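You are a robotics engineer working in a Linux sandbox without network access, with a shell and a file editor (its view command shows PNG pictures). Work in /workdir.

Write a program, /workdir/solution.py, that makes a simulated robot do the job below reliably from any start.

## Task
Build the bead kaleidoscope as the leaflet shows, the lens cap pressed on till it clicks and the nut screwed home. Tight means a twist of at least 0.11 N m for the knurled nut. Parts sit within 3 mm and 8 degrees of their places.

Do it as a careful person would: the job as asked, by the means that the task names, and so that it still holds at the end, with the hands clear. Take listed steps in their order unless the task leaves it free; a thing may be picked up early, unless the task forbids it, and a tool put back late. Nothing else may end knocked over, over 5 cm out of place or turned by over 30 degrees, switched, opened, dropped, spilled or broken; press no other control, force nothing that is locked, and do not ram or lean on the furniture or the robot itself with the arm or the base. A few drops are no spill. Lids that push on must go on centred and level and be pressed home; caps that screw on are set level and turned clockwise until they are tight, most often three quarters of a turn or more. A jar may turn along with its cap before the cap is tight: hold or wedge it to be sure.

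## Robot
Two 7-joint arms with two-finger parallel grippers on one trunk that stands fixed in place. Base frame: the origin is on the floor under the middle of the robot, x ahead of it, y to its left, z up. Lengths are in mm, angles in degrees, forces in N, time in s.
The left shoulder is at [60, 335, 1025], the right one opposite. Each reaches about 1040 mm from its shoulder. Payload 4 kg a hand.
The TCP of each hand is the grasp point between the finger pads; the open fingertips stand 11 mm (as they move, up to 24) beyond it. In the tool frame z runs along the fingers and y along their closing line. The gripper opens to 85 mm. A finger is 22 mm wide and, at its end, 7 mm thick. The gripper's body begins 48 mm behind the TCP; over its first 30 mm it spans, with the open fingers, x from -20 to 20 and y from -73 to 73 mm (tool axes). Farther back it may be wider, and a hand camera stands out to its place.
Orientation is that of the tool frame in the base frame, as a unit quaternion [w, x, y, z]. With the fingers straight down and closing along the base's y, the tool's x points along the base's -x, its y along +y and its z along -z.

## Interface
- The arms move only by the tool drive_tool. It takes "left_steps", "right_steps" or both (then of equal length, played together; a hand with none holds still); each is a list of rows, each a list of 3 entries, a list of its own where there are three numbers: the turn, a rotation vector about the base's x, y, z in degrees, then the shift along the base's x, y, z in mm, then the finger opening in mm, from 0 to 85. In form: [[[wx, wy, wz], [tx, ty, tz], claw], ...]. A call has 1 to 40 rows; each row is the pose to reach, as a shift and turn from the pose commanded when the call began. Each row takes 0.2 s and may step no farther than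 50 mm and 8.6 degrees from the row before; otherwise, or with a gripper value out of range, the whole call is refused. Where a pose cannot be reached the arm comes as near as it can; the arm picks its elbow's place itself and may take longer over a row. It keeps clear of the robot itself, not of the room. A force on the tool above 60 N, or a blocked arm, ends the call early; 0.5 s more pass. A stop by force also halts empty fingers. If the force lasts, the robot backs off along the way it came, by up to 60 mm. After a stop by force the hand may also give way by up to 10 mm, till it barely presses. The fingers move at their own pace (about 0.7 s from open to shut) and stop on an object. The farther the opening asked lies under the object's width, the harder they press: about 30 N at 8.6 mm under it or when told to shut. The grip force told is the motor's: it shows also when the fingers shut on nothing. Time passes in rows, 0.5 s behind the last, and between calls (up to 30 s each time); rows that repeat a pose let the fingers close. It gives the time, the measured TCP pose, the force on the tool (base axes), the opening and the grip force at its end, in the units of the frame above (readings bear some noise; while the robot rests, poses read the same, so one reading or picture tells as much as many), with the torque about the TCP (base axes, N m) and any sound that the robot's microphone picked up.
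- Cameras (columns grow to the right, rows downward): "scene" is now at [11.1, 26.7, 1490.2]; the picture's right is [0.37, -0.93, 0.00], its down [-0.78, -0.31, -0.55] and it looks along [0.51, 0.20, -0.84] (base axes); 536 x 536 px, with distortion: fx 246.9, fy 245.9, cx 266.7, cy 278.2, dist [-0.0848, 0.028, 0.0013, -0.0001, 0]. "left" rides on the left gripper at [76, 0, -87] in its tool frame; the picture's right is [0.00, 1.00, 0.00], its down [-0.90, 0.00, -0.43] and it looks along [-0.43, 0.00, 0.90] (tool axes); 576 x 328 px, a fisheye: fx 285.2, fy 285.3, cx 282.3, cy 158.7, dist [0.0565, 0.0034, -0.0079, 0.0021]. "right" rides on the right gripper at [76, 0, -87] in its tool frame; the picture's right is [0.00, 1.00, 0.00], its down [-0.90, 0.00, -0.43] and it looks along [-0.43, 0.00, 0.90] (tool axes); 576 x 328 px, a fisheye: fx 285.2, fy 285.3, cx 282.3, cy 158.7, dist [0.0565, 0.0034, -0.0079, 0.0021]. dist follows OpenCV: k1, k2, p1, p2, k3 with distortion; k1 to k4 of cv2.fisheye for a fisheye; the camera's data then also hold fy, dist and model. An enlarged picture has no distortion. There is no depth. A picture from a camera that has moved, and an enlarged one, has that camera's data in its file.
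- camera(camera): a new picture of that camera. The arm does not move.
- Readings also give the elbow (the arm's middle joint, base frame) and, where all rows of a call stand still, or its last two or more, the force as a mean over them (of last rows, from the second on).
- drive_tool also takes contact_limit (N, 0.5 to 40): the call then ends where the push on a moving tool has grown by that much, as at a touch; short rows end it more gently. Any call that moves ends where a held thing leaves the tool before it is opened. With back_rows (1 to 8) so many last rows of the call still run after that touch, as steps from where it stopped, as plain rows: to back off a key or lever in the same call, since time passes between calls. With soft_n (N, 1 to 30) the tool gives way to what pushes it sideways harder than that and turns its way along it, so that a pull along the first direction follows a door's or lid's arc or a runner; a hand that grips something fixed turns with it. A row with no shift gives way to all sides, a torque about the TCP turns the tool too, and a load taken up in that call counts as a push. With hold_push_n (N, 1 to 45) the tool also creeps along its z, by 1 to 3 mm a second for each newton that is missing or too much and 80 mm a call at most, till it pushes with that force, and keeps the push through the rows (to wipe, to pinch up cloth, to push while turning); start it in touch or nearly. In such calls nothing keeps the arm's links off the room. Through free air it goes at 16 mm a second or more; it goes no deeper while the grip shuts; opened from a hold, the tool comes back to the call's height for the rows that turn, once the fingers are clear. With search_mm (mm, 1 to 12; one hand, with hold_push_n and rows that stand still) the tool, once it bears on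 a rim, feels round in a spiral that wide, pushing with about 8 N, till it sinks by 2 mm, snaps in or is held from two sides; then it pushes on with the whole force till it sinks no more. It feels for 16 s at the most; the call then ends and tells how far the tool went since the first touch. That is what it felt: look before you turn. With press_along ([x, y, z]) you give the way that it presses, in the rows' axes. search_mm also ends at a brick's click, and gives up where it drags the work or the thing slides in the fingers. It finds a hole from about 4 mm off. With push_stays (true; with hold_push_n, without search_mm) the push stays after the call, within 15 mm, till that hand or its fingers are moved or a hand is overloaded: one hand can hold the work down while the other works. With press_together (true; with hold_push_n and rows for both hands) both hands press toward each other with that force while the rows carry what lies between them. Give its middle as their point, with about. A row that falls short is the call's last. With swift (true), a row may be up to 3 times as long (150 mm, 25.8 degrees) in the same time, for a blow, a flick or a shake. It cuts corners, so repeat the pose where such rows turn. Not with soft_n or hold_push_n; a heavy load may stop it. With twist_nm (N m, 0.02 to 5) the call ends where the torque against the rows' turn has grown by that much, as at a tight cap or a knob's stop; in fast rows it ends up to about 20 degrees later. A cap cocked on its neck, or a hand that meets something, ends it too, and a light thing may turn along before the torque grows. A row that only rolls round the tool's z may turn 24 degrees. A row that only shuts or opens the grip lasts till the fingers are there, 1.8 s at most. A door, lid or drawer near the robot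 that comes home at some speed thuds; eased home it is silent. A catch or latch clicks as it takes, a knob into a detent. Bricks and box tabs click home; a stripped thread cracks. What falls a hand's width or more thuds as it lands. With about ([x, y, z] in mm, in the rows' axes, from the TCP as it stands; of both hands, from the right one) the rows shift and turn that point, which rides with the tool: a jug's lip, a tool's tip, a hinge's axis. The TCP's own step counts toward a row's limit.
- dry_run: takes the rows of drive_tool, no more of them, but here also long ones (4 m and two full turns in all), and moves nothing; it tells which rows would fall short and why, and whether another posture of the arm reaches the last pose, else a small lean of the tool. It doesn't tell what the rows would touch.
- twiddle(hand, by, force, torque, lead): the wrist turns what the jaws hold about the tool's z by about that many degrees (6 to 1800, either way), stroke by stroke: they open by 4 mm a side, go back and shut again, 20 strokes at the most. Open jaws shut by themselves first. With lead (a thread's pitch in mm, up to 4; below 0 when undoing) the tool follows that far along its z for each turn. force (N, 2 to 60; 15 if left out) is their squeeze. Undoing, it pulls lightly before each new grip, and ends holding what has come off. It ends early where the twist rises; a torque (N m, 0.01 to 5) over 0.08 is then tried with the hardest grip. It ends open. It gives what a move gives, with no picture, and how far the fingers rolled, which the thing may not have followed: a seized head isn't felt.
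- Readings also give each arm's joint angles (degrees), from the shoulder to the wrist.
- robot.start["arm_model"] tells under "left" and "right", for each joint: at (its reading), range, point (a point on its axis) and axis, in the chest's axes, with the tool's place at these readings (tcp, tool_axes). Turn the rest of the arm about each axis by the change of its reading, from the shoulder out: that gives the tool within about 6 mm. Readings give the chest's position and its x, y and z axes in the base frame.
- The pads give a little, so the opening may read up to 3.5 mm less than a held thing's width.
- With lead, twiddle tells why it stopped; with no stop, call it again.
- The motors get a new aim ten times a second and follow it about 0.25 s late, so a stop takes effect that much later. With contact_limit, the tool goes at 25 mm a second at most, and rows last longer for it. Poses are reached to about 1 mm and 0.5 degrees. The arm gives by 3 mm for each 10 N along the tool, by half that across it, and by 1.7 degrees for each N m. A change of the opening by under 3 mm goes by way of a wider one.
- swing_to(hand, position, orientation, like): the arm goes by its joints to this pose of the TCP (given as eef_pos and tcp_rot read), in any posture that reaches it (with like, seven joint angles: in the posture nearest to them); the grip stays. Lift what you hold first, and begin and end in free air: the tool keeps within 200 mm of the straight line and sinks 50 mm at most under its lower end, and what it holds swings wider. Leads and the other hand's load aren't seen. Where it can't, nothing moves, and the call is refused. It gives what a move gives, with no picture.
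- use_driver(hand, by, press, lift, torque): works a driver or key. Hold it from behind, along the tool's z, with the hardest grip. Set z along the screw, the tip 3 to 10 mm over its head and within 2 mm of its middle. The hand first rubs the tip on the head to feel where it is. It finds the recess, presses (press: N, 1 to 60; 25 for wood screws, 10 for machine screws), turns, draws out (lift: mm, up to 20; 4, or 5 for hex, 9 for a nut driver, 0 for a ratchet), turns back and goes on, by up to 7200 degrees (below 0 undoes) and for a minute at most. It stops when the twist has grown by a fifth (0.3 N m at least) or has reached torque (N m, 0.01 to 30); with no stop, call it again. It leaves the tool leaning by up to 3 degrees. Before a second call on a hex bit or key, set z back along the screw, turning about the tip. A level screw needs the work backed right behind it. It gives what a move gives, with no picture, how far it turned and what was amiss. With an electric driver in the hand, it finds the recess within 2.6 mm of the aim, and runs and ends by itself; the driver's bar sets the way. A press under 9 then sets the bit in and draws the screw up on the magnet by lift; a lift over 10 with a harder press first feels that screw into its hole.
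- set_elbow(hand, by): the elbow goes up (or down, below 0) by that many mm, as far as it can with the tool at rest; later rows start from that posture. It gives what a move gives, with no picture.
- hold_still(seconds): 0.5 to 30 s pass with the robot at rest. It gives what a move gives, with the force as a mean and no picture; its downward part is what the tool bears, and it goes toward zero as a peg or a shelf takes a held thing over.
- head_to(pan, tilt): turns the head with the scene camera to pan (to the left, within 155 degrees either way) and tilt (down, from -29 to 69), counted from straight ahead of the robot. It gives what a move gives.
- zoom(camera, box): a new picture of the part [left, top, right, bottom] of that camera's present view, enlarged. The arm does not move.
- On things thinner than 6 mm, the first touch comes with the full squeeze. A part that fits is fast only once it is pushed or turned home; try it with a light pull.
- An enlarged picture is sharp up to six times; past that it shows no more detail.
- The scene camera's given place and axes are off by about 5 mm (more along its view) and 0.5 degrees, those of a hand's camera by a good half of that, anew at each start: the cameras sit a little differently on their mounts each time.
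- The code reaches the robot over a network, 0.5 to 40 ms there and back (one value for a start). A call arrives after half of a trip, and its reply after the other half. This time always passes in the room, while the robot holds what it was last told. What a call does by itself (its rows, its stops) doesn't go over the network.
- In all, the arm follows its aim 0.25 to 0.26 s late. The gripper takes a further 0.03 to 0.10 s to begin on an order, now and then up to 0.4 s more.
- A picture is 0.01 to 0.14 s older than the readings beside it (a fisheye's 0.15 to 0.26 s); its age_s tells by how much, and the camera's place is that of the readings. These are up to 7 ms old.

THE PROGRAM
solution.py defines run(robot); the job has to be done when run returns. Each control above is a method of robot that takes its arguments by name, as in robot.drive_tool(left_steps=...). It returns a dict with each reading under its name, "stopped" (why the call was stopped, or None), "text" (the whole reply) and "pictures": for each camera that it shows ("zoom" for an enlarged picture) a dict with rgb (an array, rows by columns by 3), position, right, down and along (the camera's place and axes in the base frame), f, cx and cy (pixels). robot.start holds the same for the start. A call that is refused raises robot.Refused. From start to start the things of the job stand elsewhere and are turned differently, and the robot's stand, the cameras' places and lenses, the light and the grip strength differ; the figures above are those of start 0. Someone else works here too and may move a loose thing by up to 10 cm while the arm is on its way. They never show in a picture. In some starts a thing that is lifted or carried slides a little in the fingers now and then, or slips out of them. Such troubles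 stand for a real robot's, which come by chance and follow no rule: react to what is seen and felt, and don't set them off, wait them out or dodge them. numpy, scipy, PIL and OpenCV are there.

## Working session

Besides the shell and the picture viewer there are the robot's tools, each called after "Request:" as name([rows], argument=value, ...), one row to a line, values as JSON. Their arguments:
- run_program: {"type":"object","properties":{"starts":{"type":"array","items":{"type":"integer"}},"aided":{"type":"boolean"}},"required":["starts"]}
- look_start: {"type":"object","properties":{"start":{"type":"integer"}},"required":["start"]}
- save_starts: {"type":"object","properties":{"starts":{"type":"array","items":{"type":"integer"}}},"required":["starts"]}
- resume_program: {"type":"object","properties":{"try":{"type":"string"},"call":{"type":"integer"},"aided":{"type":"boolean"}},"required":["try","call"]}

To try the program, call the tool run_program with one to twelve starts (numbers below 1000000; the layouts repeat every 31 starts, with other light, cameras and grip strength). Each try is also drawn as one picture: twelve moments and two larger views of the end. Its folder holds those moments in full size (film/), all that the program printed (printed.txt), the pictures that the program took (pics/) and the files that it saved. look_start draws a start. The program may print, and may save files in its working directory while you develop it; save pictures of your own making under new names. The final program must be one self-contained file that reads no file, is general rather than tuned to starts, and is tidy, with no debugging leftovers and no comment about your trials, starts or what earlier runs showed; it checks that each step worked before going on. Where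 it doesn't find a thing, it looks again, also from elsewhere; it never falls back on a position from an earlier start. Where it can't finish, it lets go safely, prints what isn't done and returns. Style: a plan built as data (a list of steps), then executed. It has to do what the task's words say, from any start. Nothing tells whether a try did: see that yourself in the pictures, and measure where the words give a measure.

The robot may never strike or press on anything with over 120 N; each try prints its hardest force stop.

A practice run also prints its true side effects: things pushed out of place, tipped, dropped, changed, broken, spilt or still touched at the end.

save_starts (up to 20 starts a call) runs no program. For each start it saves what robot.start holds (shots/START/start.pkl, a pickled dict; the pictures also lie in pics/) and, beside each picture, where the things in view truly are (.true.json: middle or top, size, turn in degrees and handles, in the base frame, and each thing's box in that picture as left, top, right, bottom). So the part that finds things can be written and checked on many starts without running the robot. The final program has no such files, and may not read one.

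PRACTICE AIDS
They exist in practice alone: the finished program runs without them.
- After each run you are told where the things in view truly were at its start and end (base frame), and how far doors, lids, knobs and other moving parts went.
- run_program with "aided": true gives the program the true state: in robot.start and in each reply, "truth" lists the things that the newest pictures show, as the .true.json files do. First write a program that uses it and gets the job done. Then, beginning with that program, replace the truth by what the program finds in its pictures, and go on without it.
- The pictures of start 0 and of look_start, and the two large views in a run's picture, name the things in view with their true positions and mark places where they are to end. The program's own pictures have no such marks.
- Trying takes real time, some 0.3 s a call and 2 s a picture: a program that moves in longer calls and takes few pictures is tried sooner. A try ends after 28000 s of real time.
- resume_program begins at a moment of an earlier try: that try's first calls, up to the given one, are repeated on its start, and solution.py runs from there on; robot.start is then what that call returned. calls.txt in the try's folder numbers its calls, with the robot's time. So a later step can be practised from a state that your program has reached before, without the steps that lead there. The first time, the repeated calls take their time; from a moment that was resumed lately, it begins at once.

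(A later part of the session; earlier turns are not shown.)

```bash
cd /workdir && sed -n 420,1000p solution.py
```

```text
def brass_with_hole(view, pose):
    face, hole = colour_between(view, pose, 6, 11, 15), colour_between(view, pose, 0, 2, 15)
    return is_brass(face) and hole.sum() < 0.9 * face.sum()


def dark_inside(view, pose):
    return colour_between(view, pose, 0, 12, 16)[0] < colour_between(view, pose, 17, 21, 16)[0]


def dark_bands(view, pose):
    dark, bright = (view.colours(pose([[way * x, y, 13] for way in (1, -1) for x in xs for y in (-4, 4)]))
                    for xs in ((18, 21, 24), (0, 8, 33)))
    return dark.mean() < 0.9 * bright.mean() and abs(blueness(dark.mean(axis=0))) < 0.2


def white_side(view, pose):
    side = colour_between(view, pose, 0, 4, 12)
    return abs(blueness(side)) < 0.16 and side[2] > colour_between(view, pose, 13, 16, 3)[2]


def brass_side(radius):
    def looks(view, pose):
        angles = np.linspace(0.7, 2.44, 12)
        strip = view.colours(pose([[1, radius * np.cos(a), radius * (1 + np.sin(a))] for a in angles]))
        return blueness(strip.mean(axis=0)) < -0.18 and all(map(is_brass, strip[::3]))
    return looks


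def brass_middle(view, pose):
    return is_brass(colour_between(view, pose, 6, 9, 16))


def brass_rim(view, pose):
    return is_brass(colour_between(view, pose, 18, 20, 12))


@dataclass(frozen=True)
class Grip:
    pitch: float           # the tool's lean
    low: float             # the fingertips' height over the part's underside
    cost: float
    turn: float = 0.0      # how much further the tool leans before it puts a fallen part down
    along: float = 0.0     # how far from its middle a lying part is gripped


def leaning_grips(*lows):
    """Best is the lean at which the camera looks straight down on the held part."""
    return tuple(Grip(pitch, low, cost + 2 * rank) for rank, low in enumerate(lows)
                 for pitch, cost in ((36, 0), (25, 1), (10, 2.5), (48, 3)))


@dataclass(eq=False)
class Part:
    name: str
    columns: tuple         # its bulk as upright cylinders: (x, radius, top)
    face: Outline          # edges in one level plane: what is searched for
    outline: Outline       # all edges seen from above: what is measured by
    looks: object = None   # tells by colour whether an outline found is this part
    width: float = 0.0     # between the fingers
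    grips: tuple = ()
    seat: tuple = (0, 0, 0)    # its place in the tube's frame, whose x points at the axle
    period: float = 0.0    # the turn after which it looks the same again; 0 if it is round
    enough: float = 0.66   # the share of its face that must show in a picture

    @property
    def radius(self):
        return max(abs(x) + radius for x, radius, _ in self.columns)

    @property
    def height(self):
        return max(top for _, _, top in self.columns)

    @property
    def yaws(self):
        return np.arange(0, max(self.period, 1), 6)

    @property
    def freedom(self):
        return "xyc" if self.period else "xy"

    def hull(self):
        return np.vstack([rings((radius + 1, 0), (radius + 1, top), x=x, count=16).points
                          for x, radius, top in self.columns])


WHEEL = dict(columns=((0, 38, 5), (0, 9, 17)), face=rings((38, 5), (36, 5)),
             outline=rings((38, 5), (36, 5), (9, 17), (4.25, 17), (3.3, 16.1)), width=18, grips=leaning_grips(8))
TUBE = Part("tube", ((0, 31, 6), (0, 17.2, MOUTH_HEIGHT), (AXLE_OFFSET, 6, BOSS_HEIGHT), (AXLE_OFFSET, 3, AXLE_HEIGHT)),
            rings((17.2, 99), (14.4, 99)), rings((17.2, 99), (15.2, 99), (14.05, 97.8)), width=34.4,
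            grips=(Grip(15, 84, 0), Grip(28, 82, 0.5), Grip(4, 84, 2), Grip(60, 55, 4)))
PRISM = Part("mirror prism", ((0, 13.2, PRISM_LENGTH),), triangle(12.9, PRISM_LENGTH),
             triangle(13.15, PRISM_LENGTH - 0.3) + triangle(12.4, PRISM_LENGTH), plain_grey,
             19.8, leaning_grips(60), (0, 0, 20), 120)
CAP = Part("lens cap", ((0, 20.5, 12),), rings((20.4, 12), (13.3, 12)),
           rings((20.5, 11), (19.6, 12), (13.8, 12), (13.1, 11.3)), white_in_brass,
           41, leaning_grips(2, 5.5), (0, 0, 91))
COLLAR = Part("spacer collar", ((0, 6.5, 14),), rings((6.5, 14), (3.5, 14)),
              rings((6.5, 14), (4.1, 14), (3.3, 13.2), (3.3, 0.8)), white_with_hole,
              13, leaning_grips(2, 6), (AXLE_OFFSET, 0, 97.5))
BLUE_WHEEL = Part("blue wheel", looks=blue_beads, seat=(AXLE_OFFSET, 0, 112), **WHEEL)
RED_WHEEL = Part("red wheel", looks=red_beads, seat=(AXLE_OFFSET, 0, 129), **WHEEL)
NUT = Part("knurled nut", ((0, 13.2, 15),), rings((12.8, 15), (3.5, 15)),
           rings((12.95, 14.2), (12.15, 15), (4.28, 15), (3.35, 14.1)), brass_with_hole,
           26, (Grip(0, 2, -8), Grip(0, 6, -6)) + leaning_grips(2, 6), (AXLE_OFFSET, 0, 146))
RING = Part("wooden ring", ((0, 23, 16),), rings((23, 16), (15.5, 16)), rings((23, 16), (15.5, 16)), dark_inside)
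LOOSE_PARTS = (BLUE_WHEEL, RED_WHEEL, CAP, NUT, PRISM, COLLAR)
FOOT = rings((31, 3))


def fallen(part, columns, outline, looks, width, period, righting, enough=0.66):
    """A part on its side (x toward its top) or upside down. If the righting grip
    is out of reach, it is first carried as it lies to a better place."""
    carrying = tuple(Grip(pitch, righting.low + higher, 15 + pitch / 10 + higher + abs(along) / 10, along=along)
                     for pitch in (0, 18, 34) for higher in (0, 4) for along in (0, 20, -20)[:len(columns)])
    return Part(part.name, columns, outline, outline, looks, width, (righting, *carrying), period=period, enough=enough)


BANDS = lines(*(([x, y, 0], [x, 0, 19.8]) for x in (-27, -15, 15, 27) for y in (-11.4, 11.4)),
              *(([x, y, 0], [x + 12, y, 0]) for x in (-27, 15) for y in (-11.4, 11.4)))
KNURL_EDGE = rings((12.95, 5.8))
ON_BOSS_AND_KNURL = Pose(np.array([-5.1, 0, 4.4]), turn([0, 43, 0]))
LEANING_NUT = (NUT.outline + KNURL_EDGE.where(KNURL_EDGE.points[:, 0] < 0)
               + lines(*([[0, y, 5], [0, y, 15]] for y in (13, -13)))).placed(ON_BOSS_AND_KNURL)
FALLEN_PARTS = (
    fallen(PRISM, tuple((x, 11.5, 20) for x in range(-28, 29, 14)), BANDS, dark_bands, 20, 180, Grip(-18, 0.5, 0, 90)),
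    fallen(COLLAR, ((0, 7.5, 13),), lying_cylinder(6.5, 6.5, (-7, 7), (-7, 7)), white_side, 13, 180,
           Grip(0, 1.5, 0, 70)),
    fallen(NUT, ((0, 13.2, 26),), lying_cylinder(12.9, 13, (-2.5, 7.5), (-2.5, 7.5))
           + lying_cylinder(7, 13, (-7.5, -2.5), (-7.5,)), brass_side(13), 26, 360, Grip(0, 7, 0, 72), 0.52),
    fallen(NUT, NUT.columns, rings((12.95, 9.2), (12.15, 10), (7, 15), (4.28, 15), (3.35, 14.1)),
           brass_with_hole, 26, 0, Grip(-18, 2, 0, 90), 0.55),
    fallen(NUT, ((0, 14, 24),), LEANING_NUT, brass_middle, 26, 360, Grip(0, 5, 0, 43, 3), 0.55),
    fallen(CAP, ((0, 20.5, 41),), lying_cylinder(20.5, 20.5, (-6, 6), (-6, 6)), brass_side(20.5), 41, 180,
           Grip(0, 14, 0, 70), 0.58),
    fallen(CAP, CAP.columns, rings((20.5, 11.5), (18.6, 12), (17.5, 11)), brass_rim, 41, 0, Grip(-18, 2, 0, 90)),
    *(fallen(wheel, ((0, 38, 17),), rings((38, 17), (36, 17)), wheel.looks, 76, 0, Grip(-28, 8, 0, 103))
      for wheel in (BLUE_WHEEL, RED_WHEEL)))


def postures(part):
    """All the ways in which this part may rest, upright first."""
    return [other for other in (TUBE, *LOOSE_PARTS, RING, *FALLEN_PARTS) if other.name == part.name]


# ---------------------------------------------------------------- what is known of the desk

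class Bench:
    """The board, where each thing stands, and which parts are on the tube."""

    def __init__(self, board):
        self.board, self.places, self.fitted = board, {}, [TUBE]
        self.dismissed = []          # (posture, place) of sightings that proved false
        self.failed_grasps = []      # (posture, yaw) of grasps that came to nothing

    def loose(self):
        return [part for part in LOOSE_PARTS if part not in self.fitted]

    def posture(self, part):
        """The way the part rests on the desk; None if its place is not known."""
        return next((posture for posture in postures(part) if posture in self.places), None)

    def forget(self, part):
        self.places.pop(self.posture(part), None)

    def place(self, posture, pose):
        self.forget(posture)
        self.places[posture] = pose

    def beyond_felt(self, points):
        return (np.abs(self.board.inverse()(points)[..., :2]) - FELT_HALF).max(axis=-1)

    def touches_rim(self, part, pose):
        return np.abs(self.beyond_felt(pose(part.hull())) - RIM_WIDTH / 2).min() < 3

    def level(self, at):
        """The height of the felt or the desk at this place."""
        return self.board.at[2] - (FELT_OVER_DESK if self.beyond_felt(at) > RIM_WIDTH else 0)

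    def tube_columns(self):
        return [(x + part.seat[0], radius, top + part.seat[2])
                for part in self.fitted for x, radius, top in part.columns]

    def columns(self):
        """Everything that stands on the desk, as rows of x, y, top and radius."""
        return np.array([[*pose([x, 0, top]), radius] for part, pose in self.places.items()
                         for x, radius, top in (self.tube_columns() if part is TUBE else part.columns)]).reshape(-1, 4)

    def gaps(self, points):
        """How far these points keep from each thing, from the board's rim and from the leaflet behind it."""
        columns = self.columns()
        aside = flat(points[:, None, :2] - columns[:, :2]) - columns[:, 3]
        things = np.maximum(aside, points[:, 2:] - columns[:, 2]).min(axis=0)
        _, across, up = self.board.inverse()(points).T
        rim = np.maximum(np.abs(self.beyond_felt(points) - RIM_WIDTH / 2) - RIM_WIDTH / 2, up - RIM_HEIGHT)
        hindmost = (self.board.inverse()(columns[:, :3])[:, 1] + columns[:, 3]).max(initial=0)
        leaflet = np.where(up < 275, max(FELT_HALF[1], hindmost) + 25 + 0.25 * up - across, np.inf)
        return np.array([*things, rim.min(), leaflet.min()])

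    def set_on_surface(self, view, part, pose, lift=0.0):
        """The pose moved along the line of sight till the part stands on what is under it."""
        up = (part.face.points[:, 2].mean() + lift) * UP
        return Pose(view.onto_level(pose.at + up, self.level(pose.at) + up[2]) - up, pose.axes)

    def sight_part(self, view, part, middle, half):
        """(match, pose) of the best sighting of a loose part in one posture, or None."""
        found = []
        for pose in view.search(part.face, part.yaws, middle, half, 4):
            pose = self.set_on_surface(view, part, pose)
            if part.looks(view, pose) and not self.ruled_out(part, pose):
                pose = fit([view], part.face, pose, part.freedom, (0.6,))
                found.append((view.match(part.face.placed(pose), 0.5), pose))
        return max((seen for seen in found if seen[0] > part.enough), key=lambda seen: seen[0], default=None)

    def measure_part(self, view, part):
        """(match, posture, pose) that best explains a close view of a part whose place is roughly known."""
        guess, options = self.places[part], []
        starts = [(0.08, part, nudge(view, part.outline, guess, 6))]
        for posture in postures(part) if part is not TUBE else ():
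            starts += [(0.05 * (posture is part), posture, self.set_on_surface(view, posture, pose))
                       for pose in view.search(posture.face, posture.yaws, guess.at, 12, 2)]
        for credit, posture, pose in starts:
            pose = fit([view], posture.outline, pose, posture.freedom)
            options.append((view.match(posture.outline.placed(pose), 0.3) + credit, posture, pose))
            if self.touches_rim(posture, pose) and options[-1][0] < 0.7:
                askew = fit([view], posture.outline, pose, posture.freedom + "zab", (1.0, 0.6, 0.3))
                if askew.tilt < 20 and np.linalg.norm(askew.at - pose.at) < 10:
                    options.append((view.match(posture.outline.placed(askew), 0.3) + credit - 0.15, posture, askew))
        return max(options, key=lambda option: option[0])

    def ruled_out(self, part, pose):
        return any(other is part and flat(at - pose.at) < 6 for other, at in self.dismissed)

    def unhidden(self, view, pose, outline):
        """What the tube and the parts on it leave in sight of an outline in the tube's frame."""
        camera, points = pose.inverse()(view.pose.at), outline.points
        keep = np.ones(len(points), bool)
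        for x, radius, top in self.tube_columns():
            under = top - points[:, 2]
            crossing = points + (camera - points) * (under / (camera[2] - points[:, 2]))[:, None]
            keep &= (under < 3.5) | (flat(crossing - [x, 0, 0]) > radius - 0.3)
        return outline.where(keep)

    def axle_outline(self, view, pose):
        """What shows of the axle and of the topmost part on it, in the tube's frame."""
        outline, bottom = rings((6, BOSS_HEIGHT), x=AXLE_OFFSET, count=40), BOSS_HEIGHT
        for part in self.fitted:
            if part.seat[0]:
                outline, bottom = part.face.placed(standing(part.seat)), part.seat[2] + part.height
        if bottom < AXLE_HEIGHT:
            outline += rings((1.9, AXLE_HEIGHT), (2.8, AXLE_HEIGHT - 1), x=AXLE_OFFSET, count=24)
            outline += flanks(pose.inverse()(view.pose.at), AXLE_OFFSET, 2.9, bottom, AXLE_HEIGHT - 1)
        return self.unhidden(view, pose, outline)

    def tube_outline(self, view, pose):
        """What shows of the tube and the parts on it, in the tube's frame."""
        outline = FOOT + (CAP.outline.placed(standing(CAP.seat)) if CAP in self.fitted else TUBE.outline)
        if NUT in self.fitted:
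            outline += RED_WHEEL.face.placed(standing(RED_WHEEL.seat))
        return self.unhidden(view, pose, outline) + self.axle_outline(view, pose)

    def tube_match(self, view, pose):
        return view.match(self.tube_outline(view, pose).placed(pose), 0.5)

    def sight_tube(self, view, middle, half):
        """(match, pose) of the tube with what is on it, or None: first its widest top, then its turn."""
        top = [part for part in self.fitted if part not in (PRISM, COLLAR, NUT)][-1]
        seat, known, found = standing(top.seat), self.places.get(TUBE), []

        def support(there):
            usual = known is not None and flat(there.at - known.at) < 8 and abs(wrap(there.yaw - known.yaw)) < 12
            return around.evidence(self.tube_outline(view, there).placed(there), 1.0) * (1.5 if usual else 1)

        for pose in view.search(top.face.placed(standing(top.seat[2] * UP)), (0,), middle, half, 4):
            pose = self.set_on_surface(view, top, pose, top.seat[2]).shifted(top.seat[2] * UP)
            pose = fit([view], top.face, pose, "xy", (0.6,))
            if view.match(top.face.placed(pose), 0.5) > 0.55:
                body = rings((top.radius + 2 if top.seat[0] else 23, top.face.points[0, 2]))
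                around = view.without(pose((body if top.seat[0] else body + rings((33, 3 - top.seat[2]))).points))
                pose = max((standing(pose.at, yaw) * seat.inverse() for yaw in range(0, 360, 3)), key=support)
< truncated lines 281-283 >
...e))
        return max((seen for seen in found if seen[0] > 0.5), key=lambda seen: seen[0], default=None)

    def shows_at_seat(self, view, part, tube):
        enough = 0.33 if part is COLLAR else 0.55      # the axle hides much of the collar
        return any(view.match(part.face.placed(pose), 0.5) > enough and (part is NUT or part.looks(view, pose))
                   for pose in view.search(part.face, part.yaws, tube(part.seat), 3, 1))

    def mask(self, view, part):
        """Keep a known thing from being taken for another one in this view."""
        for x, radius, top in self.tube_columns() if part is TUBE else part.columns:
            depth = 5 if radius > 35 else top
            view.hide(self.places[part](rings((radius + 1, top), (radius, top - depth), x=x, count=24).points))

    def note(self, views, parts):
        """Take from these views where these things stand. Returns those that were seen."""
        seen = []
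        for part in (TUBE, *LOOSE_PARTS, RING, *FALLEN_PARTS):
            upright, sightings = postures(part)[0], []
            for view in views if part in parts and upright not in seen else ():
                middle = view.onto_level(view.pose([0, 0, 100]), self.board.at[2])
                half = 0.6 * view.pixel_size(middle) * view.rgb.shape[0]
                sightings.append(self.sight_tube(view, middle, half) if part is TUBE
                                 else self.sight_part(view, part, middle, half))
            if any(sightings):
                self.place(part, max(filter(None, sightings), key=lambda sighting: sighting[0])[1])
                seen.append(upright)
            if any(sightings) or part in (TUBE, RING) and part in self.places:
                for view in views:
                    self.mask(view, part)
        return seen

    def without(self, parts):
        """The same bench with these parts taken away."""
        other = copy(self)
        other.places = {part: pose for part, pose in self.places.items() if part not in parts}
        return other


# ---------------------------------------------------------------- the arms

WRIST_BEHIND_TCP = 309.0
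WRIST_NEAREST, WRIST_FARTHEST = 275.0, 712.0


def fingertip(opening):
    """How far the fingertips stand beyond the TCP."""
    return float(np.interp(opening, [0, 14, 28, 40, 56, 70, 85], [23.8, 24.2, 23.7, 22.4, 19.5, 15.8, 10.8]))


def finger_corners(opening):
    corners = np.array([[x, opening / 2 + y, z] for x in (-12.5, 12.5) for y, z in
                        ((-1.5, -40), (-1.5, fingertip(opening) + 1.5), (9, fingertip(opening) + 1.5), (24, -40))])
    return corners, corners * [1, -1, 1]


@lru_cache(None)
def hand_bulk(opening):
    """Points that fill the fingers, the gripper, the wrist, the camera and the plug opposite, in the tool frame."""
    y, tip = opening / 2, fingertip(opening)
    boxes = [((-11, 11), (y, y + 7.5), (tip - 19, tip), 4), ((-11, 11), (y, y + 15), (tip - 38, tip - 19), 7),
             ((-17, 17), (y, y + 32), (tip - 60, tip - 38), 9), ((-20, 20), (0, 70), (-95, -48), 10),
             ((-38, 38), (0, 43), (-142, -80), 14), ((-46, 46), (0, 46), (-310, -142), 23),
             ((55, 95), (0, 18), (-110, -72), 10), ((40, 85), (0, 47), (-190, -140), 16),
             ((-56, -40), (0, 19), (-128, -82), 10)]
    half = np.vstack([list(product(*(np.linspace(a, b, int((b - a) / step) + 2) for a, b in sides)))
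                      for *sides, step in boxes])
    return np.vstack([half, half * [1, -1, 1]])


def between(start, goal, shares):
    twist = turn_of(goal.axes @ start.axes.T)
    return [Pose(start.at + share * (goal.at - start.at), turn(share * twist) @ start.axes) for share in shares]


class Hand:
    """One arm and its gripper. aim is the pose last commanded, pose the one last measured."""

    def __init__(self, robot, side):
        self.robot, self.side, self.sounds = robot, side, ""
        self.shoulder = np.add(robot.start["chest position"], robot.start["arm_model"][side]["point"][1])
        self.read(robot.start)
        self.aim, self.opening = self.pose, min(self.width, 85.0)

    def read(self, reply):
        def value(name):
            return np.array(reply[f"{self.side}_{name}"], float)
        self.pose = Pose(value("eef_pos"), Rotation.from_quat(np.roll(value("tcp_rot"), -1)).as_matrix())
        self.force, self.torque = value("contact_force"), value("wrist_torque")
        self.width, self.joints = float(value("gripper_width")), value("joint angles")
        self.stopped = reply["stopped"]
        self.sounds += str(reply.get("heard", ""))

    def azimuth(self, point):
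        return bearing(point - self.shoulder)

    def wrist_distance(self, pose):
        return float(np.linalg.norm(pose([0, 0, -WRIST_BEHIND_TCP]) - self.shoulder))

    def reaches(self, *poses):
        return all(WRIST_NEAREST <= self.wrist_distance(pose) <= WRIST_FARTHEST for pose in poses)

    def within_reach(self, pose):
        """The pose, moved level toward or away from the shoulder as far as it takes."""
        outward = heading(self.azimuth(pose([0, 0, -WRIST_BEHIND_TCP])))
        options = (pose.shifted(way * by * outward) for by in range(0, 600, 4) for way in (1, -1))
        return next((option for option in options if self.reaches(option)), pose)

    def drive(self, poses, **options):
        """One call through these poses. True if it ran to its end."""
        rows = [[turn_of(pose.axes @ self.aim.axes.T).tolist(), (pose.at - self.aim.at).tolist(), float(self.opening)]
                for pose in poses]
        self.read(self.robot.drive_tool(**{f"{self.side}_steps": rows}, **options))
        off = max(np.linalg.norm(self.pose.at - poses[-1].at), 2 * angle_between(self.pose, poses[-1]))
        arrived = not self.stopped and (off < 3.5 or np.linalg.norm(self.force) > 6)
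        self.aim = poses[-1] if arrived else self.pose
        return arrived

    def move(self, goal, step=45.0, **options):
        """A straight move that starts and ends softly, at most step mm a row. True if it arrived."""
        steps = max(np.linalg.norm(goal.at - self.aim.at) / step, angle_between(self.aim, goal) / 8)
        count = int(np.pi / 2 * steps) + 1
        poses = between(self.aim, goal, (1 - np.cos(np.arange(1, count + 1) * np.pi / count)) / 2) + [goal]
        return all(self.drive(poses[first:first + 40], **options) for first in range(0, len(poses), 40))

    def go(self, goal, **options):
        if not (self.move(goal, **options) or not self.stopped and self.move(goal, **options)):
            raise Trouble(f"the {self.side} hand did not get through ({self.stopped or 'out of reach'})")

    def steer(self, goal):
        """A short move that makes up for the gap between the commanded and the measured place."""
        self.drive([goal.shifted(self.aim.at - self.pose.at)] * 2)

    def feel(self, by, step, limit=3.0):
        """A slow, even move that ends at a touch. True if it touched."""
        count = min(40, int(np.linalg.norm(by) / step) + 1)
        poses = between(self.aim, self.aim.shifted(by), np.arange(1, count + 1) / count)
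        return not self.drive(poses, contact_limit=limit)

    def roll(self, angle, pivot, step, lead=0.0, **options):
        """Turn clockwise about an upright axis, sinking by lead mm a turn. Returns the angle turned."""
        start, before = self.aim, self.pose
        angles = np.linspace(0, angle, int(abs(angle) / step) + 2)[1:]
        poses = [start.turned(-a, pivot).shifted(-lead * a / 360 * UP) for a in angles]
        if self.drive(poses, **options):
            return angle
        return np.sign(angle) * ((np.sign(angle) * (tool_yaw(before) - tool_yaw(self.pose)) + 5) % 360 - 5)

    def set_fingers(self, opening):
        self.opening = float(np.clip(opening, 0, 85))
        self.drive([self.aim] * 2)

    def swing(self, goal, like):
        """Go by the joints, into the posture nearest to like."""
        quaternion = np.roll(Rotation.from_matrix(goal.axes).as_quat(), 1)
        self.read(self.robot.swing_to(hand=self.side, position=goal.at.tolist(),
                                      orientation=quaternion.tolist(), like=[float(a) for a in like]))
        self.aim = self.pose
        self.go(goal)

    def swing_elbow_up(self, goal):
        ahead = self.azimuth(goal.at)
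        self.swing(goal, [-ahead, 20, 0, 100, 0, 45, wrap(ahead - tool_yaw(goal))])


class Eye:
    """The camera on a hand."""

    def __init__(self, hand):
        self.hand, self.lens = hand, hand.robot.start["pictures"][hand.side]
        self.mount = measure_mount(self.lens)
        self.offset = (given_pose(self.lens) * MOUNT.inverse()).at - hand.pose.at

    def zoom(self, points, margin=6):
        """An enlarged picture that holds these points."""
        pixels = View(self.lens, self.hand.pose * self.mount).project(points).reshape(-1, 2)
        size = np.array(self.lens["rgb"].shape[1::-1])
        half = np.clip(np.ptp(pixels, axis=0).max() / 2 + margin, 48, size.min() / 2)
        middle = np.clip((pixels.min(axis=0) + pixels.max(axis=0)) / 2, half, size - half)
        box = [int(edge) for edge in (*(middle - half), *(middle + half))]
        picture = self.hand.robot.zoom(camera=self.hand.side, box=box)["pictures"]["zoom"]
        view = View(picture, (given_pose(picture) * MOUNT.inverse() * self.mount).shifted(-self.offset))
        for finger in finger_corners(self.hand.width):
            view.hide(self.hand.pose(finger))
        return view


# ---------------------------------------------------------------- choosing grasps and places

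CLEAR_HEIGHT = AXLE_HEIGHT + 22      # over the felt: whatever travels keeps above this
EASY_REACH = 555.0                   # from the shoulder, level
YAW_PLAY = 125.0                     # how far the wrist is turned from straight ahead, at most


@dataclass
class Grasp:
    grip: Grip
    yaw: float
    opening: float

    def tool(self, part, pose):
        """The tool's pose for this grasp on a part standing at pose."""
        yaw, middle = self.yaw, pose.at
        if part is PRISM:            # one finger on a face, the other on the edge opposite
            yaw += wrap(pose.yaw + 90 - yaw, 60)
            middle = middle + 3.3 * heading(max((pose.yaw + corner for corner in (0, 120, 240)),
                                                key=lambda edge: abs(heading(edge) @ heading(yaw + 90))))
        elif part.period:            # across a part that lies on its side
            yaw += wrap(pose.yaw - yaw, 180)
            middle = pose([self.grip.along, 0, 0])
        axes, side = tool_frame(yaw, self.grip.pitch), np.copysign(1, self.grip.pitch)
        lowest_corner = middle + self.grip.low * UP - side * max(2, 11 - abs(self.grip.pitch) / 4) * heading(yaw)
        return Pose(lowest_corner - axes @ [-11 * side, 0, fingertip(part.width)], axes)


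def serves_the_work(part, grip):
    """Parts go on upright, and the nut is turned by a hand that points straight down."""
    return part not in FALLEN_PARTS and not (part is NUT and grip.pitch)


def crowding(gaps):
    """The cost of passing so close to things; infinite if too close."""
    return np.inf if gaps.min() < 1 else 0.25 * np.sum(np.maximum(7 - gaps, 0) ** 2)


def grasp_yaws(part, pose, grip):
    if part is PRISM:
        return pose.yaw + np.arange(30, 360, 60)
    return pose.yaw + np.arange(0, 360, (part.period if grip.turn else min(part.period, 180)) or 10)


def choose_grasp(bench, hand, part):
    """The grasp that keeps best clear of everything and that the arm reaches with ease, or None."""
    pose = bench.places[part]
    ahead, options = hand.azimuth(pose.at), []
    askew = part in FALLEN_PARTS and bench.touches_rim(part, pose)
    for grip, play in product(part.grips, (16, 8)):
        for yaw in grasp_yaws(part, pose, grip):
            twist = abs(wrap(yaw - ahead))
            cost = grip.cost + twist / 40 + (play < 16) + (part is TUBE) * abs(wrap(yaw - pose.yaw)) / 30
            cost += 5 * sum(other is part and abs(wrap(yaw - failed)) < 35 for other, failed in bench.failed_grasps)
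            if twist <= YAW_PLAY - abs(grip.pitch) and not (askew and grip.turn):
                options.append((cost, Grasp(grip, yaw, min(part.width + play, 85))))
    best, choice = np.inf, None
    for cost, grasp in sorted(options, key=lambda option: option[0]):
        tool = grasp.tool(part, pose)
        lift = CLEAR_HEIGHT * UP * (part is not TUBE)
        if cost < best and hand.reaches(tool, tool.shifted(lift / 3)):
            cost += crowding(bench.gaps(tool(hand_bulk(grasp.opening)))) + 25 * (not hand.reaches(tool.shifted(lift)))
            if cost < best:
                best, choice = cost, grasp
    return choice


def spot_cost(bench, hand, part, at, distance=EASY_REACH):
    """How badly a place suits a part: it should be at easy reach and leave room round the others."""
    cost = (max(abs(flat(at - hand.shoulder) - distance) - 25, 0) / 30) ** 2
    cost += max(bench.board.inverse()(at)[1] - 30, 0) / 20
    if part is TUBE:
        cost += (max(flat(at - hand.shoulder * [1, -1, 1]) - 900, 0) / 20) ** 2      # for the other arm
    for other, pose in bench.places.items():
        if other is not part:
            room = flat(at - pose.at) - part.radius - other.radius
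            wanted = 15 if other is RING else 75 if TUBE in (part, other) else 35
            cost += np.inf if room < 6 else (max(wanted - room, 0) / 18) ** 2
    return cost if bench.beyond_felt(at) < -part.radius - 6 else np.inf


def free_spots(bench, hand, part, start, distance=EASY_REACH):
    """Places on the felt for a part that comes from start, best first."""
    spots = level_grid(bench.board, FELT_HALF, 12).reshape(-1, 3)
    costs = np.array([spot_cost(bench, hand, part, at, distance) + flat(at - start) / 150 for at in spots])
    return [spots[index] for index in np.argsort(costs) if np.isfinite(costs[index])]


# ---------------------------------------------------------------- the work

HOLDER_POSTURE = [45, 65, 0, 90, 0, -40, 0]
HOLDER_PITCH = 68.0
SURVEYS = [[(-230, 0), (-75, -10), (80, -10), (215, 0)],          # places to look at, in the board's frame
           [(260, -100), (100, -120), (-60, -120), (-220, -120), (-370, -60)],
           [(-370, 90), (-170, 90), (0, 90), (170, 90), (350, 50)]]
PROBES = [0 * UP] + [0.9 * heading(yaw) for yaw in (0, 180, 60, 240, 120, 300)]
NUT_LEAD, NUT_THREAD, NUT_STROKE = 1.0, 6.5, 280.0
TWIST_AIMED_AT, TWIST_ENOUGH = 0.16, 0.135      # the second counts if the fingers keep slipping on the knurl


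@dataclass
class Load:
    """A part in the fingers."""
    part: Part
    pose: Pose             # in the tool frame
    grasp: Grasp
    source: Pose           # the tool's pose when it took the part
    width: float


class Builder:
    """The left hand builds and looks; the right hand holds the tube against the nut's twist."""
```

```bash
cd /workdir && sed -n 1000,1320p solution.py
```

```text
    """The left hand builds and looks; the right hand holds the tube against the nut's twist."""

    def __init__(self, robot):
        self.robot = robot
        self.hand, self.holder = Hand(robot, "left"), Hand(robot, "right")
        self.eye = Eye(self.hand)
        self.bench, self.load, self.holder_rest = None, None, None
        self.cap_left = None       # the cap as it was held, and the tool's pose, when it was let go on the tube
        self.nut_axis = None       # known while the right hand keeps hold of the tube
        self.twist = 0.0           # the highest that the nut has taken
        self.unsure = False        # whether a mishap may have moved the tube

    # ------------------------------------------------ getting about

    def lowest_point(self, tool):
        points = [tool(hand_bulk(round(self.hand.width)))]
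        if self.load:
            points.append((tool * self.load.pose)(self.load.part.hull()))
        return np.vstack(points)[:, 2].min()

    def raised(self, tool):
        """The pose lifted, if need be, till hand and load pass over everything."""
        lack = self.bench.board.at[2] + CLEAR_HEIGHT - self.lowest_point(tool)
        return self.hand.within_reach(tool.shifted(max(lack, 0) * UP))

    def rise(self):
        top = self.raised(self.hand.aim)
        if top.at[2] > self.hand.aim.at[2] + 8:
            self.hand.go(top)

    def travel(self, goal):
        """Up, then across to a pose that is high enough, turning the wrist by way of straight ahead."""
        hand = self.hand
        self.rise()
        twists = [wrap(tool_yaw(pose) - hand.azimuth(pose.at)) for pose in (hand.aim, goal)]
        if abs(twists[1] - twists[0]) > 120:
            hand.go(hand.within_reach(hand.aim.turned(-twists[0], hand.aim.at)))
        hand.go(goal)

    def over(self, point, height, behind):
        """The tool's pose with its camera looking straight down from above and behind a point."""
        ahead = self.hand.azimuth(point)
        yaw = ahead + np.clip(wrap(self.bench.board.yaw + 90 - ahead), -35, 35)
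        axes = tool_frame(yaw, 25.5)
        return self.hand.within_reach(Pose(point + height * UP - behind * heading(yaw) - axes @ MOUNT.at, axes))

    # ------------------------------------------------ looking

    def look_down(self, tool, points, margin):
        """Go to a high pose with an empty hand and take a picture that holds these points."""
        hand = self.hand
        if self.holds_load():
            raise Trouble(f"the hand still holds the {self.load.part.name}")
        self.rise()
        hand.opening = 85.0
        self.travel(self.raised(tool))
        if abs(hand.joints[2]) > 55 or abs(hand.joints[4]) > 100:
            hand.swing_elbow_up(hand.aim)
        return self.eye.zoom(points, margin)

    def overlook(self, point, half=175, behind=60):
        """A picture from high above of the desk round a point."""
        tool = self.over(point, 420, behind)
        sides = np.array([heading(tool_yaw(tool) + angle) for angle in range(0, 360, 90)])
        return self.look_down(tool, point + half * sides, 0)

    def look_at_tube(self, behind):
        """A picture from above the tube, in which the axle stands out against the felt."""
        tube = self.bench.places[TUBE]
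        return self.look_down(self.over(tube([-behind, 0, 0]), 320, 0),
                              tube((FOOT + rings((38, 135), x=AXLE_OFFSET)).points), 10)

    def note(self, views, wanted):
        """Update the places of the loose parts and of the wanted thing. True if that was seen."""
        bench = self.bench
        return wanted in bench.note(views, bench.loose() + postures(wanted) + [RING] * (RING not in bench.places))

    def find(self, part):
        """Look where the part was last seen, then everywhere else. Returns the way it rests."""
        bench = self.bench
        behind = 0 if part is TUBE and BLUE_WHEEL not in bench.fitted else 60
        for searches in range(4):
            posture = bench.posture(part)
            if posture:
                last = bench.places[posture].at
                if self.note([self.overlook(last, 140, behind)], part):
                    return bench.posture(part)
                bench.forget(part)
                bench.dismissed += [(posture, last)] * (searches > 0)
            if searches == 3 or not any(self.note([self.overlook(bench.board([*spot, 0]))], part)
                                        for survey in SURVEYS for spot in survey):
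                break
        bench.dismissed.clear()
        raise Trouble(f"the {part.name} is nowhere to be seen")

    def locate_tube(self):
        """The tube's exact pose, wherever it has got to."""
        bench = self.bench
        for _ in range(2):
            if TUBE in bench.places:
                view = self.look_at_tube(45 if CAP in bench.fitted else 10)
                seen = bench.sight_tube(view, bench.places[TUBE].at, 45)
                if seen:
                    bench.places[TUBE] = seen[1]
                    return seen[1]
            self.find(TUBE)
        raise Trouble("the tube cannot be made out")

    def look_closely(self, part):
        """Measure the part from just above it. True if it rests the way it was thought to."""
        bench, guess = self.bench, self.bench.places[part]
        match, posture, pose = bench.measure_part(self.eye.zoom(guess(part.hull()), 22), part)
        if match < 0.52:
            bench.dismissed.append((part, guess.at))
            raise Trouble(f"the {part.name} is not where it was seen")
        bench.place(posture, pose)
        return posture is part and abs(wrap(pose.yaw - guess.yaw, part.period or 1)) < 20

    # ------------------------------------------------ taking and putting down

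    def fetch(self, part):
        """Take the part upright, in a grip that suits the work; stand it up or move it first if need be."""
        for _ in range(8):
            if not self.take(self.find(part)):
                self.make_room(self.bench.posture(part))
            elif serves_the_work(self.load.part, self.load.grasp.grip) and (self.hand.pose * self.load.pose).tilt < 2:
                return
            else:
                self.put_down()
        raise Trouble(f"the {part.name} cannot be taken upright")

    def make_room(self, part):
        """Move away a neighbour that keeps the hand from a part."""
        bench, places = self.bench, self.bench.places
        others = sorted((other for other in places if other not in (part, RING)),
                        key=lambda other: flat(places[other].at - places[part].at) - other.radius - other.height / 2)
        for count, other in enumerate(others, 1):
            if choose_grasp(bench.without(others[:count]), self.hand, part):
                if other is TUBE:
                    return self.slide_tube()
                if self.take(other):
                    return self.put_down()
        raise Trouble(f"there is no room to take hold of the {part.name}")

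    def take(self, part):
        """Grip the part as it rests and lift it a little. False if there is no room for the hand."""
        hand, bench = self.hand, self.bench
        for _ in range(3):
            part = bench.posture(part)
            grasp = choose_grasp(bench, hand, part)
            if grasp is None:
                return False
            tool = grasp.tool(part, bench.places[part])
            standoff = (part.height - grasp.grip.low + 14) * UP
            hand.opening = grasp.opening
            bench.failed_grasps.append((part, grasp.yaw))      # till it has worked
            self.travel(self.raised(tool))
            hand.go(hand.within_reach(tool.shifted(standoff)), contact_limit=6)
            if self.look_closely(part):
                self.grip(part, grasp, standoff - 6 * UP)
                bench.failed_grasps.clear()
                return True
        raise Trouble(f"it is not clear how the {part.name} lies")

    def grip(self, part, grasp, standoff):
        hand, pose = self.hand, self.bench.places[part]
        tool = grasp.tool(part, pose)
        hand.go(tool.shifted(standoff))
        if hand.feel(tool.at - hand.aim.at, 3, 4):
            if hand.pose.at[2] > tool.at[2] + 4:
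                raise Trouble(f"the fingers met something on their way down to the {part.name}")
            hand.move(hand.aim.shifted(0.5 * UP))
        hand.set_fingers(part.width - 10)
        if abs(hand.width - part.width) > 4.5:
            raise Trouble(f"the fingers did not close on the {part.name}")
        in_tool = hand.pose.inverse() * pose
        in_tool.at[1] = (tool.inverse() * pose).at[1]
        self.load = Load(part, in_tool, grasp, hand.aim, hand.width)
        self.bench.forget(part)
        hand.go(hand.aim.shifted(10 * UP), step=6)
        self.check_load()

    def holds_load(self):
        return self.load is not None and abs(self.hand.width - self.load.width) < 4.5

    def check_load(self):
        if not self.holds_load():
            raise Trouble(f"the {self.load.part.name} slipped from the fingers")

    def load_is_stuck(self):
        """Try the load with a light pull."""
        self.hand.feel(16 * UP, 0.6, 4.5)
        return bool(self.hand.stopped) and self.holds_load()

    def release(self):
        self.hand.set_fingers(self.hand.width + 12)
        self.load = None

    def low_route(self, goal):
        """Poses that carry the load to goal as low as is safe, or None."""
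        hand, load = self.hand, self.load
        if not hand.reaches(goal) or crowding(self.bench.gaps(goal(hand_bulk(load.grasp.opening)))) > 8:
            return None
        bulk = np.vstack([hand_bulk(round(hand.width))[::3], load.pose(load.part.hull())])
        base = max(goal.at[2], hand.aim.at[2] - 10)
        for lift in (12, 30, 95, CLEAR_HEIGHT):
            ends = [Pose(np.append(pose.at[:2], base + lift), pose.axes) for pose in (hand.aim, goal)]
            way = between(*ends, np.linspace(0, 1, 14))
            if hand.reaches(*way) and all(self.lowest_point(pose) > self.bench.board.at[2] + 5
                                          and self.bench.gaps(pose(bulk)).min() > 5 for pose in way):
                return ends
        return None

    def resting_poses(self, spot):
        """Poses of the tool that set the load on a spot, turned the way it is best worked on."""
        hand, part, grip = self.hand, self.load.part, self.load.grasp.grip
        start, ahead = hand.aim * self.load.pose, hand.azimuth(spot)
        if grip.turn:
            frames = [tool_frame(ahead + aside, grip.pitch + grip.turn) for aside in (0, 25, -25, 50, -50)]
            tools = [Pose(spot - axes @ self.load.pose(part.height / 2 * UP), axes) for axes in frames]
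            return [tool.shifted((spot[2] - self.lowest_point(tool)) * UP) for tool in tools]
        twist = 0
        if part is TUBE or part.period == 360:
            twist = tool_yaw(hand.aim) - start.yaw + (self.axle_yaw(spot) - ahead) * (part is TUBE)
            twist = np.clip(wrap(twist), grip.pitch - YAW_PLAY, YAW_PLAY - grip.pitch)
        return [hand.aim.turned(ahead + twist + aside - tool_yaw(hand.aim), start.at).shifted(spot - start.at)
                for aside in (0, 25, -25)]

    def easy_to_take_again(self, goal):
        """Would the load, put down so, leave room for the grip that it needs next?"""
        part, bench = self.load.part, self.bench.without([])
        if part is TUBE or self.load.grasp.grip.turn:
            return True
        bench.place(part, self.footprint(goal * self.load.pose))
        grasp = choose_grasp(bench, self.hand, part)
        return grasp is not None and (grasp.grip.turn or serves_the_work(part, grasp.grip))

    def way_down(self):
        """(goal, route) to a free place for the load; failing that, back to where it came from."""
        hand, load = self.hand, self.load
        part = postures(load.part)[0] if load.grasp.grip.turn else load.part
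        distance = EASY_REACH + (45 if load.grasp.grip.turn else -45 if part in FALLEN_PARTS else 0)
        spots = free_spots(self.bench, hand, part, (hand.aim * load.pose).at, distance)
        options = [(rank + 30 * choice, goal) for rank, spot in enumerate(spots[:300:2])
                   for choice, goal in enumerate(self.resting_poses(spot))]
        for _, goal in sorted(options, key=lambda option: option[0]):
            route = self.low_route(goal)
            if route and self.easy_to_take_again(goal):
                return goal, route
        return load.source, [self.raised(hand.aim), self.raised(load.source)]

    def put_down(self):
        """Set the load on a free place. A fallen part is turned on the way, or brought nearer for that."""
        hand, load = self.hand, self.load
        goal, route = self.way_down()
        hand.go(route[0], step=25)
        hand.go(route[1], step=25)
        hand.move(goal.shifted(10 * UP), step=25, contact_limit=8)
        hand.feel(-30 * UP, 1.2)
        self.bench.place(load.part, self.footprint(hand.pose * load.pose))
        self.release()
        if load.grasp.grip.turn:
            hand.move(hand.aim.shifted(-60 * hand.aim.axes[:, 2]), step=10)

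    def footprint(self, pose):
        return standing([*pose.at[:2], self.bench.level(pose.at)], pose.yaw)

    def slide_tube(self):
        """With the right hand, draw the tube in a straight line to where there is more room."""
        bench, start = self.bench, self.locate_tube()

        def room(share, spot):
            return bench.without([TUBE]).gaps(start(FOOT.points) + share * (spot - start.at)).min()

        for spot in free_spots(bench, self.hand, TUBE, start.at):
            if flat(spot - start.at) > 30 and all(room(share, spot) > min(room(0, spot), 3) - 0.5
                                                  for share in np.linspace(0, 1, 16)):
                self.hold_tube()
                self.holder.go(self.holder.aim.shifted(spot - start.at), step=12)
                self.let_go_of_tube()
                bench.place(TUBE, standing(spot, start.yaw))
                return self.locate_tube()
        raise Trouble("there is no free place for the tube")

    def axle_yaw(self, at):
        return (self.hand.azimuth(at) + self.holder.azimuth(at)) / 2

    # ------------------------------------------------ putting a part on the tube

    def facing(self, tube):
        """The tool's yaw for work on the tube: toward the axle, as far as the wrist allows."""
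        ahead = self.hand.azimuth(tube.at)
        return ahead + np.clip(wrap(tube.yaw - ahead), -90, 90)

    def hover_pose(self):
        """The load above the axle's height, drawn back so that the camera sees past it to its seat."""
        hand, load, tube = self.hand, self.load, self.bench.places[TUBE]
        yaw = self.facing(tube)
        back = max(1.8 * load.part.radius, 24 if load.part.seat[0] else 38) + max(load.grasp.grip.pitch - 36, 0) / 3
        axes = turn([0, 0, yaw - tool_yaw(hand.aim)]) @ hand.aim.axes
        underside = tube([load.part.seat[0], 0, AXLE_HEIGHT + 18]) - back * heading(yaw)
        return Pose(underside - axes @ load.pose.at, axes)

    def measure_load(self, view):
        """Where the load sits now; it may have slid down in the fingers."""
        part, guess, options = self.load.part, self.hand.pose * self.load.pose, []
        for slid in np.arange(0, 11, 1.5):
            pose = nudge(view, part.outline, guess.shifted(-slid * UP), 3.2)
            pose = fit([view], part.outline, pose, part.freedom, (0.3, 0.15))
            match = view.match(part.outline.placed(pose), 0.2)
            options.append((match - 0.012 * slid - 0.03 * flat(pose.at - guess.at), pose))
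        score, pose = max(options, key=lambda option: option[0])
        if score < 0.25:
            raise Trouble(f"the {part.name} lies askew in the fingers")
        self.load.pose = self.hand.pose.inverse() * pose
        view.hide(pose(part.hull()))

    def measure_seat(self, view):
        """The foot of the axis that the load goes onto."""
        guess, seat = self.bench.places[TUBE], self.load.part.seat[0]
        outline = self.bench.axle_outline(view, guess) if seat else TUBE.outline
```

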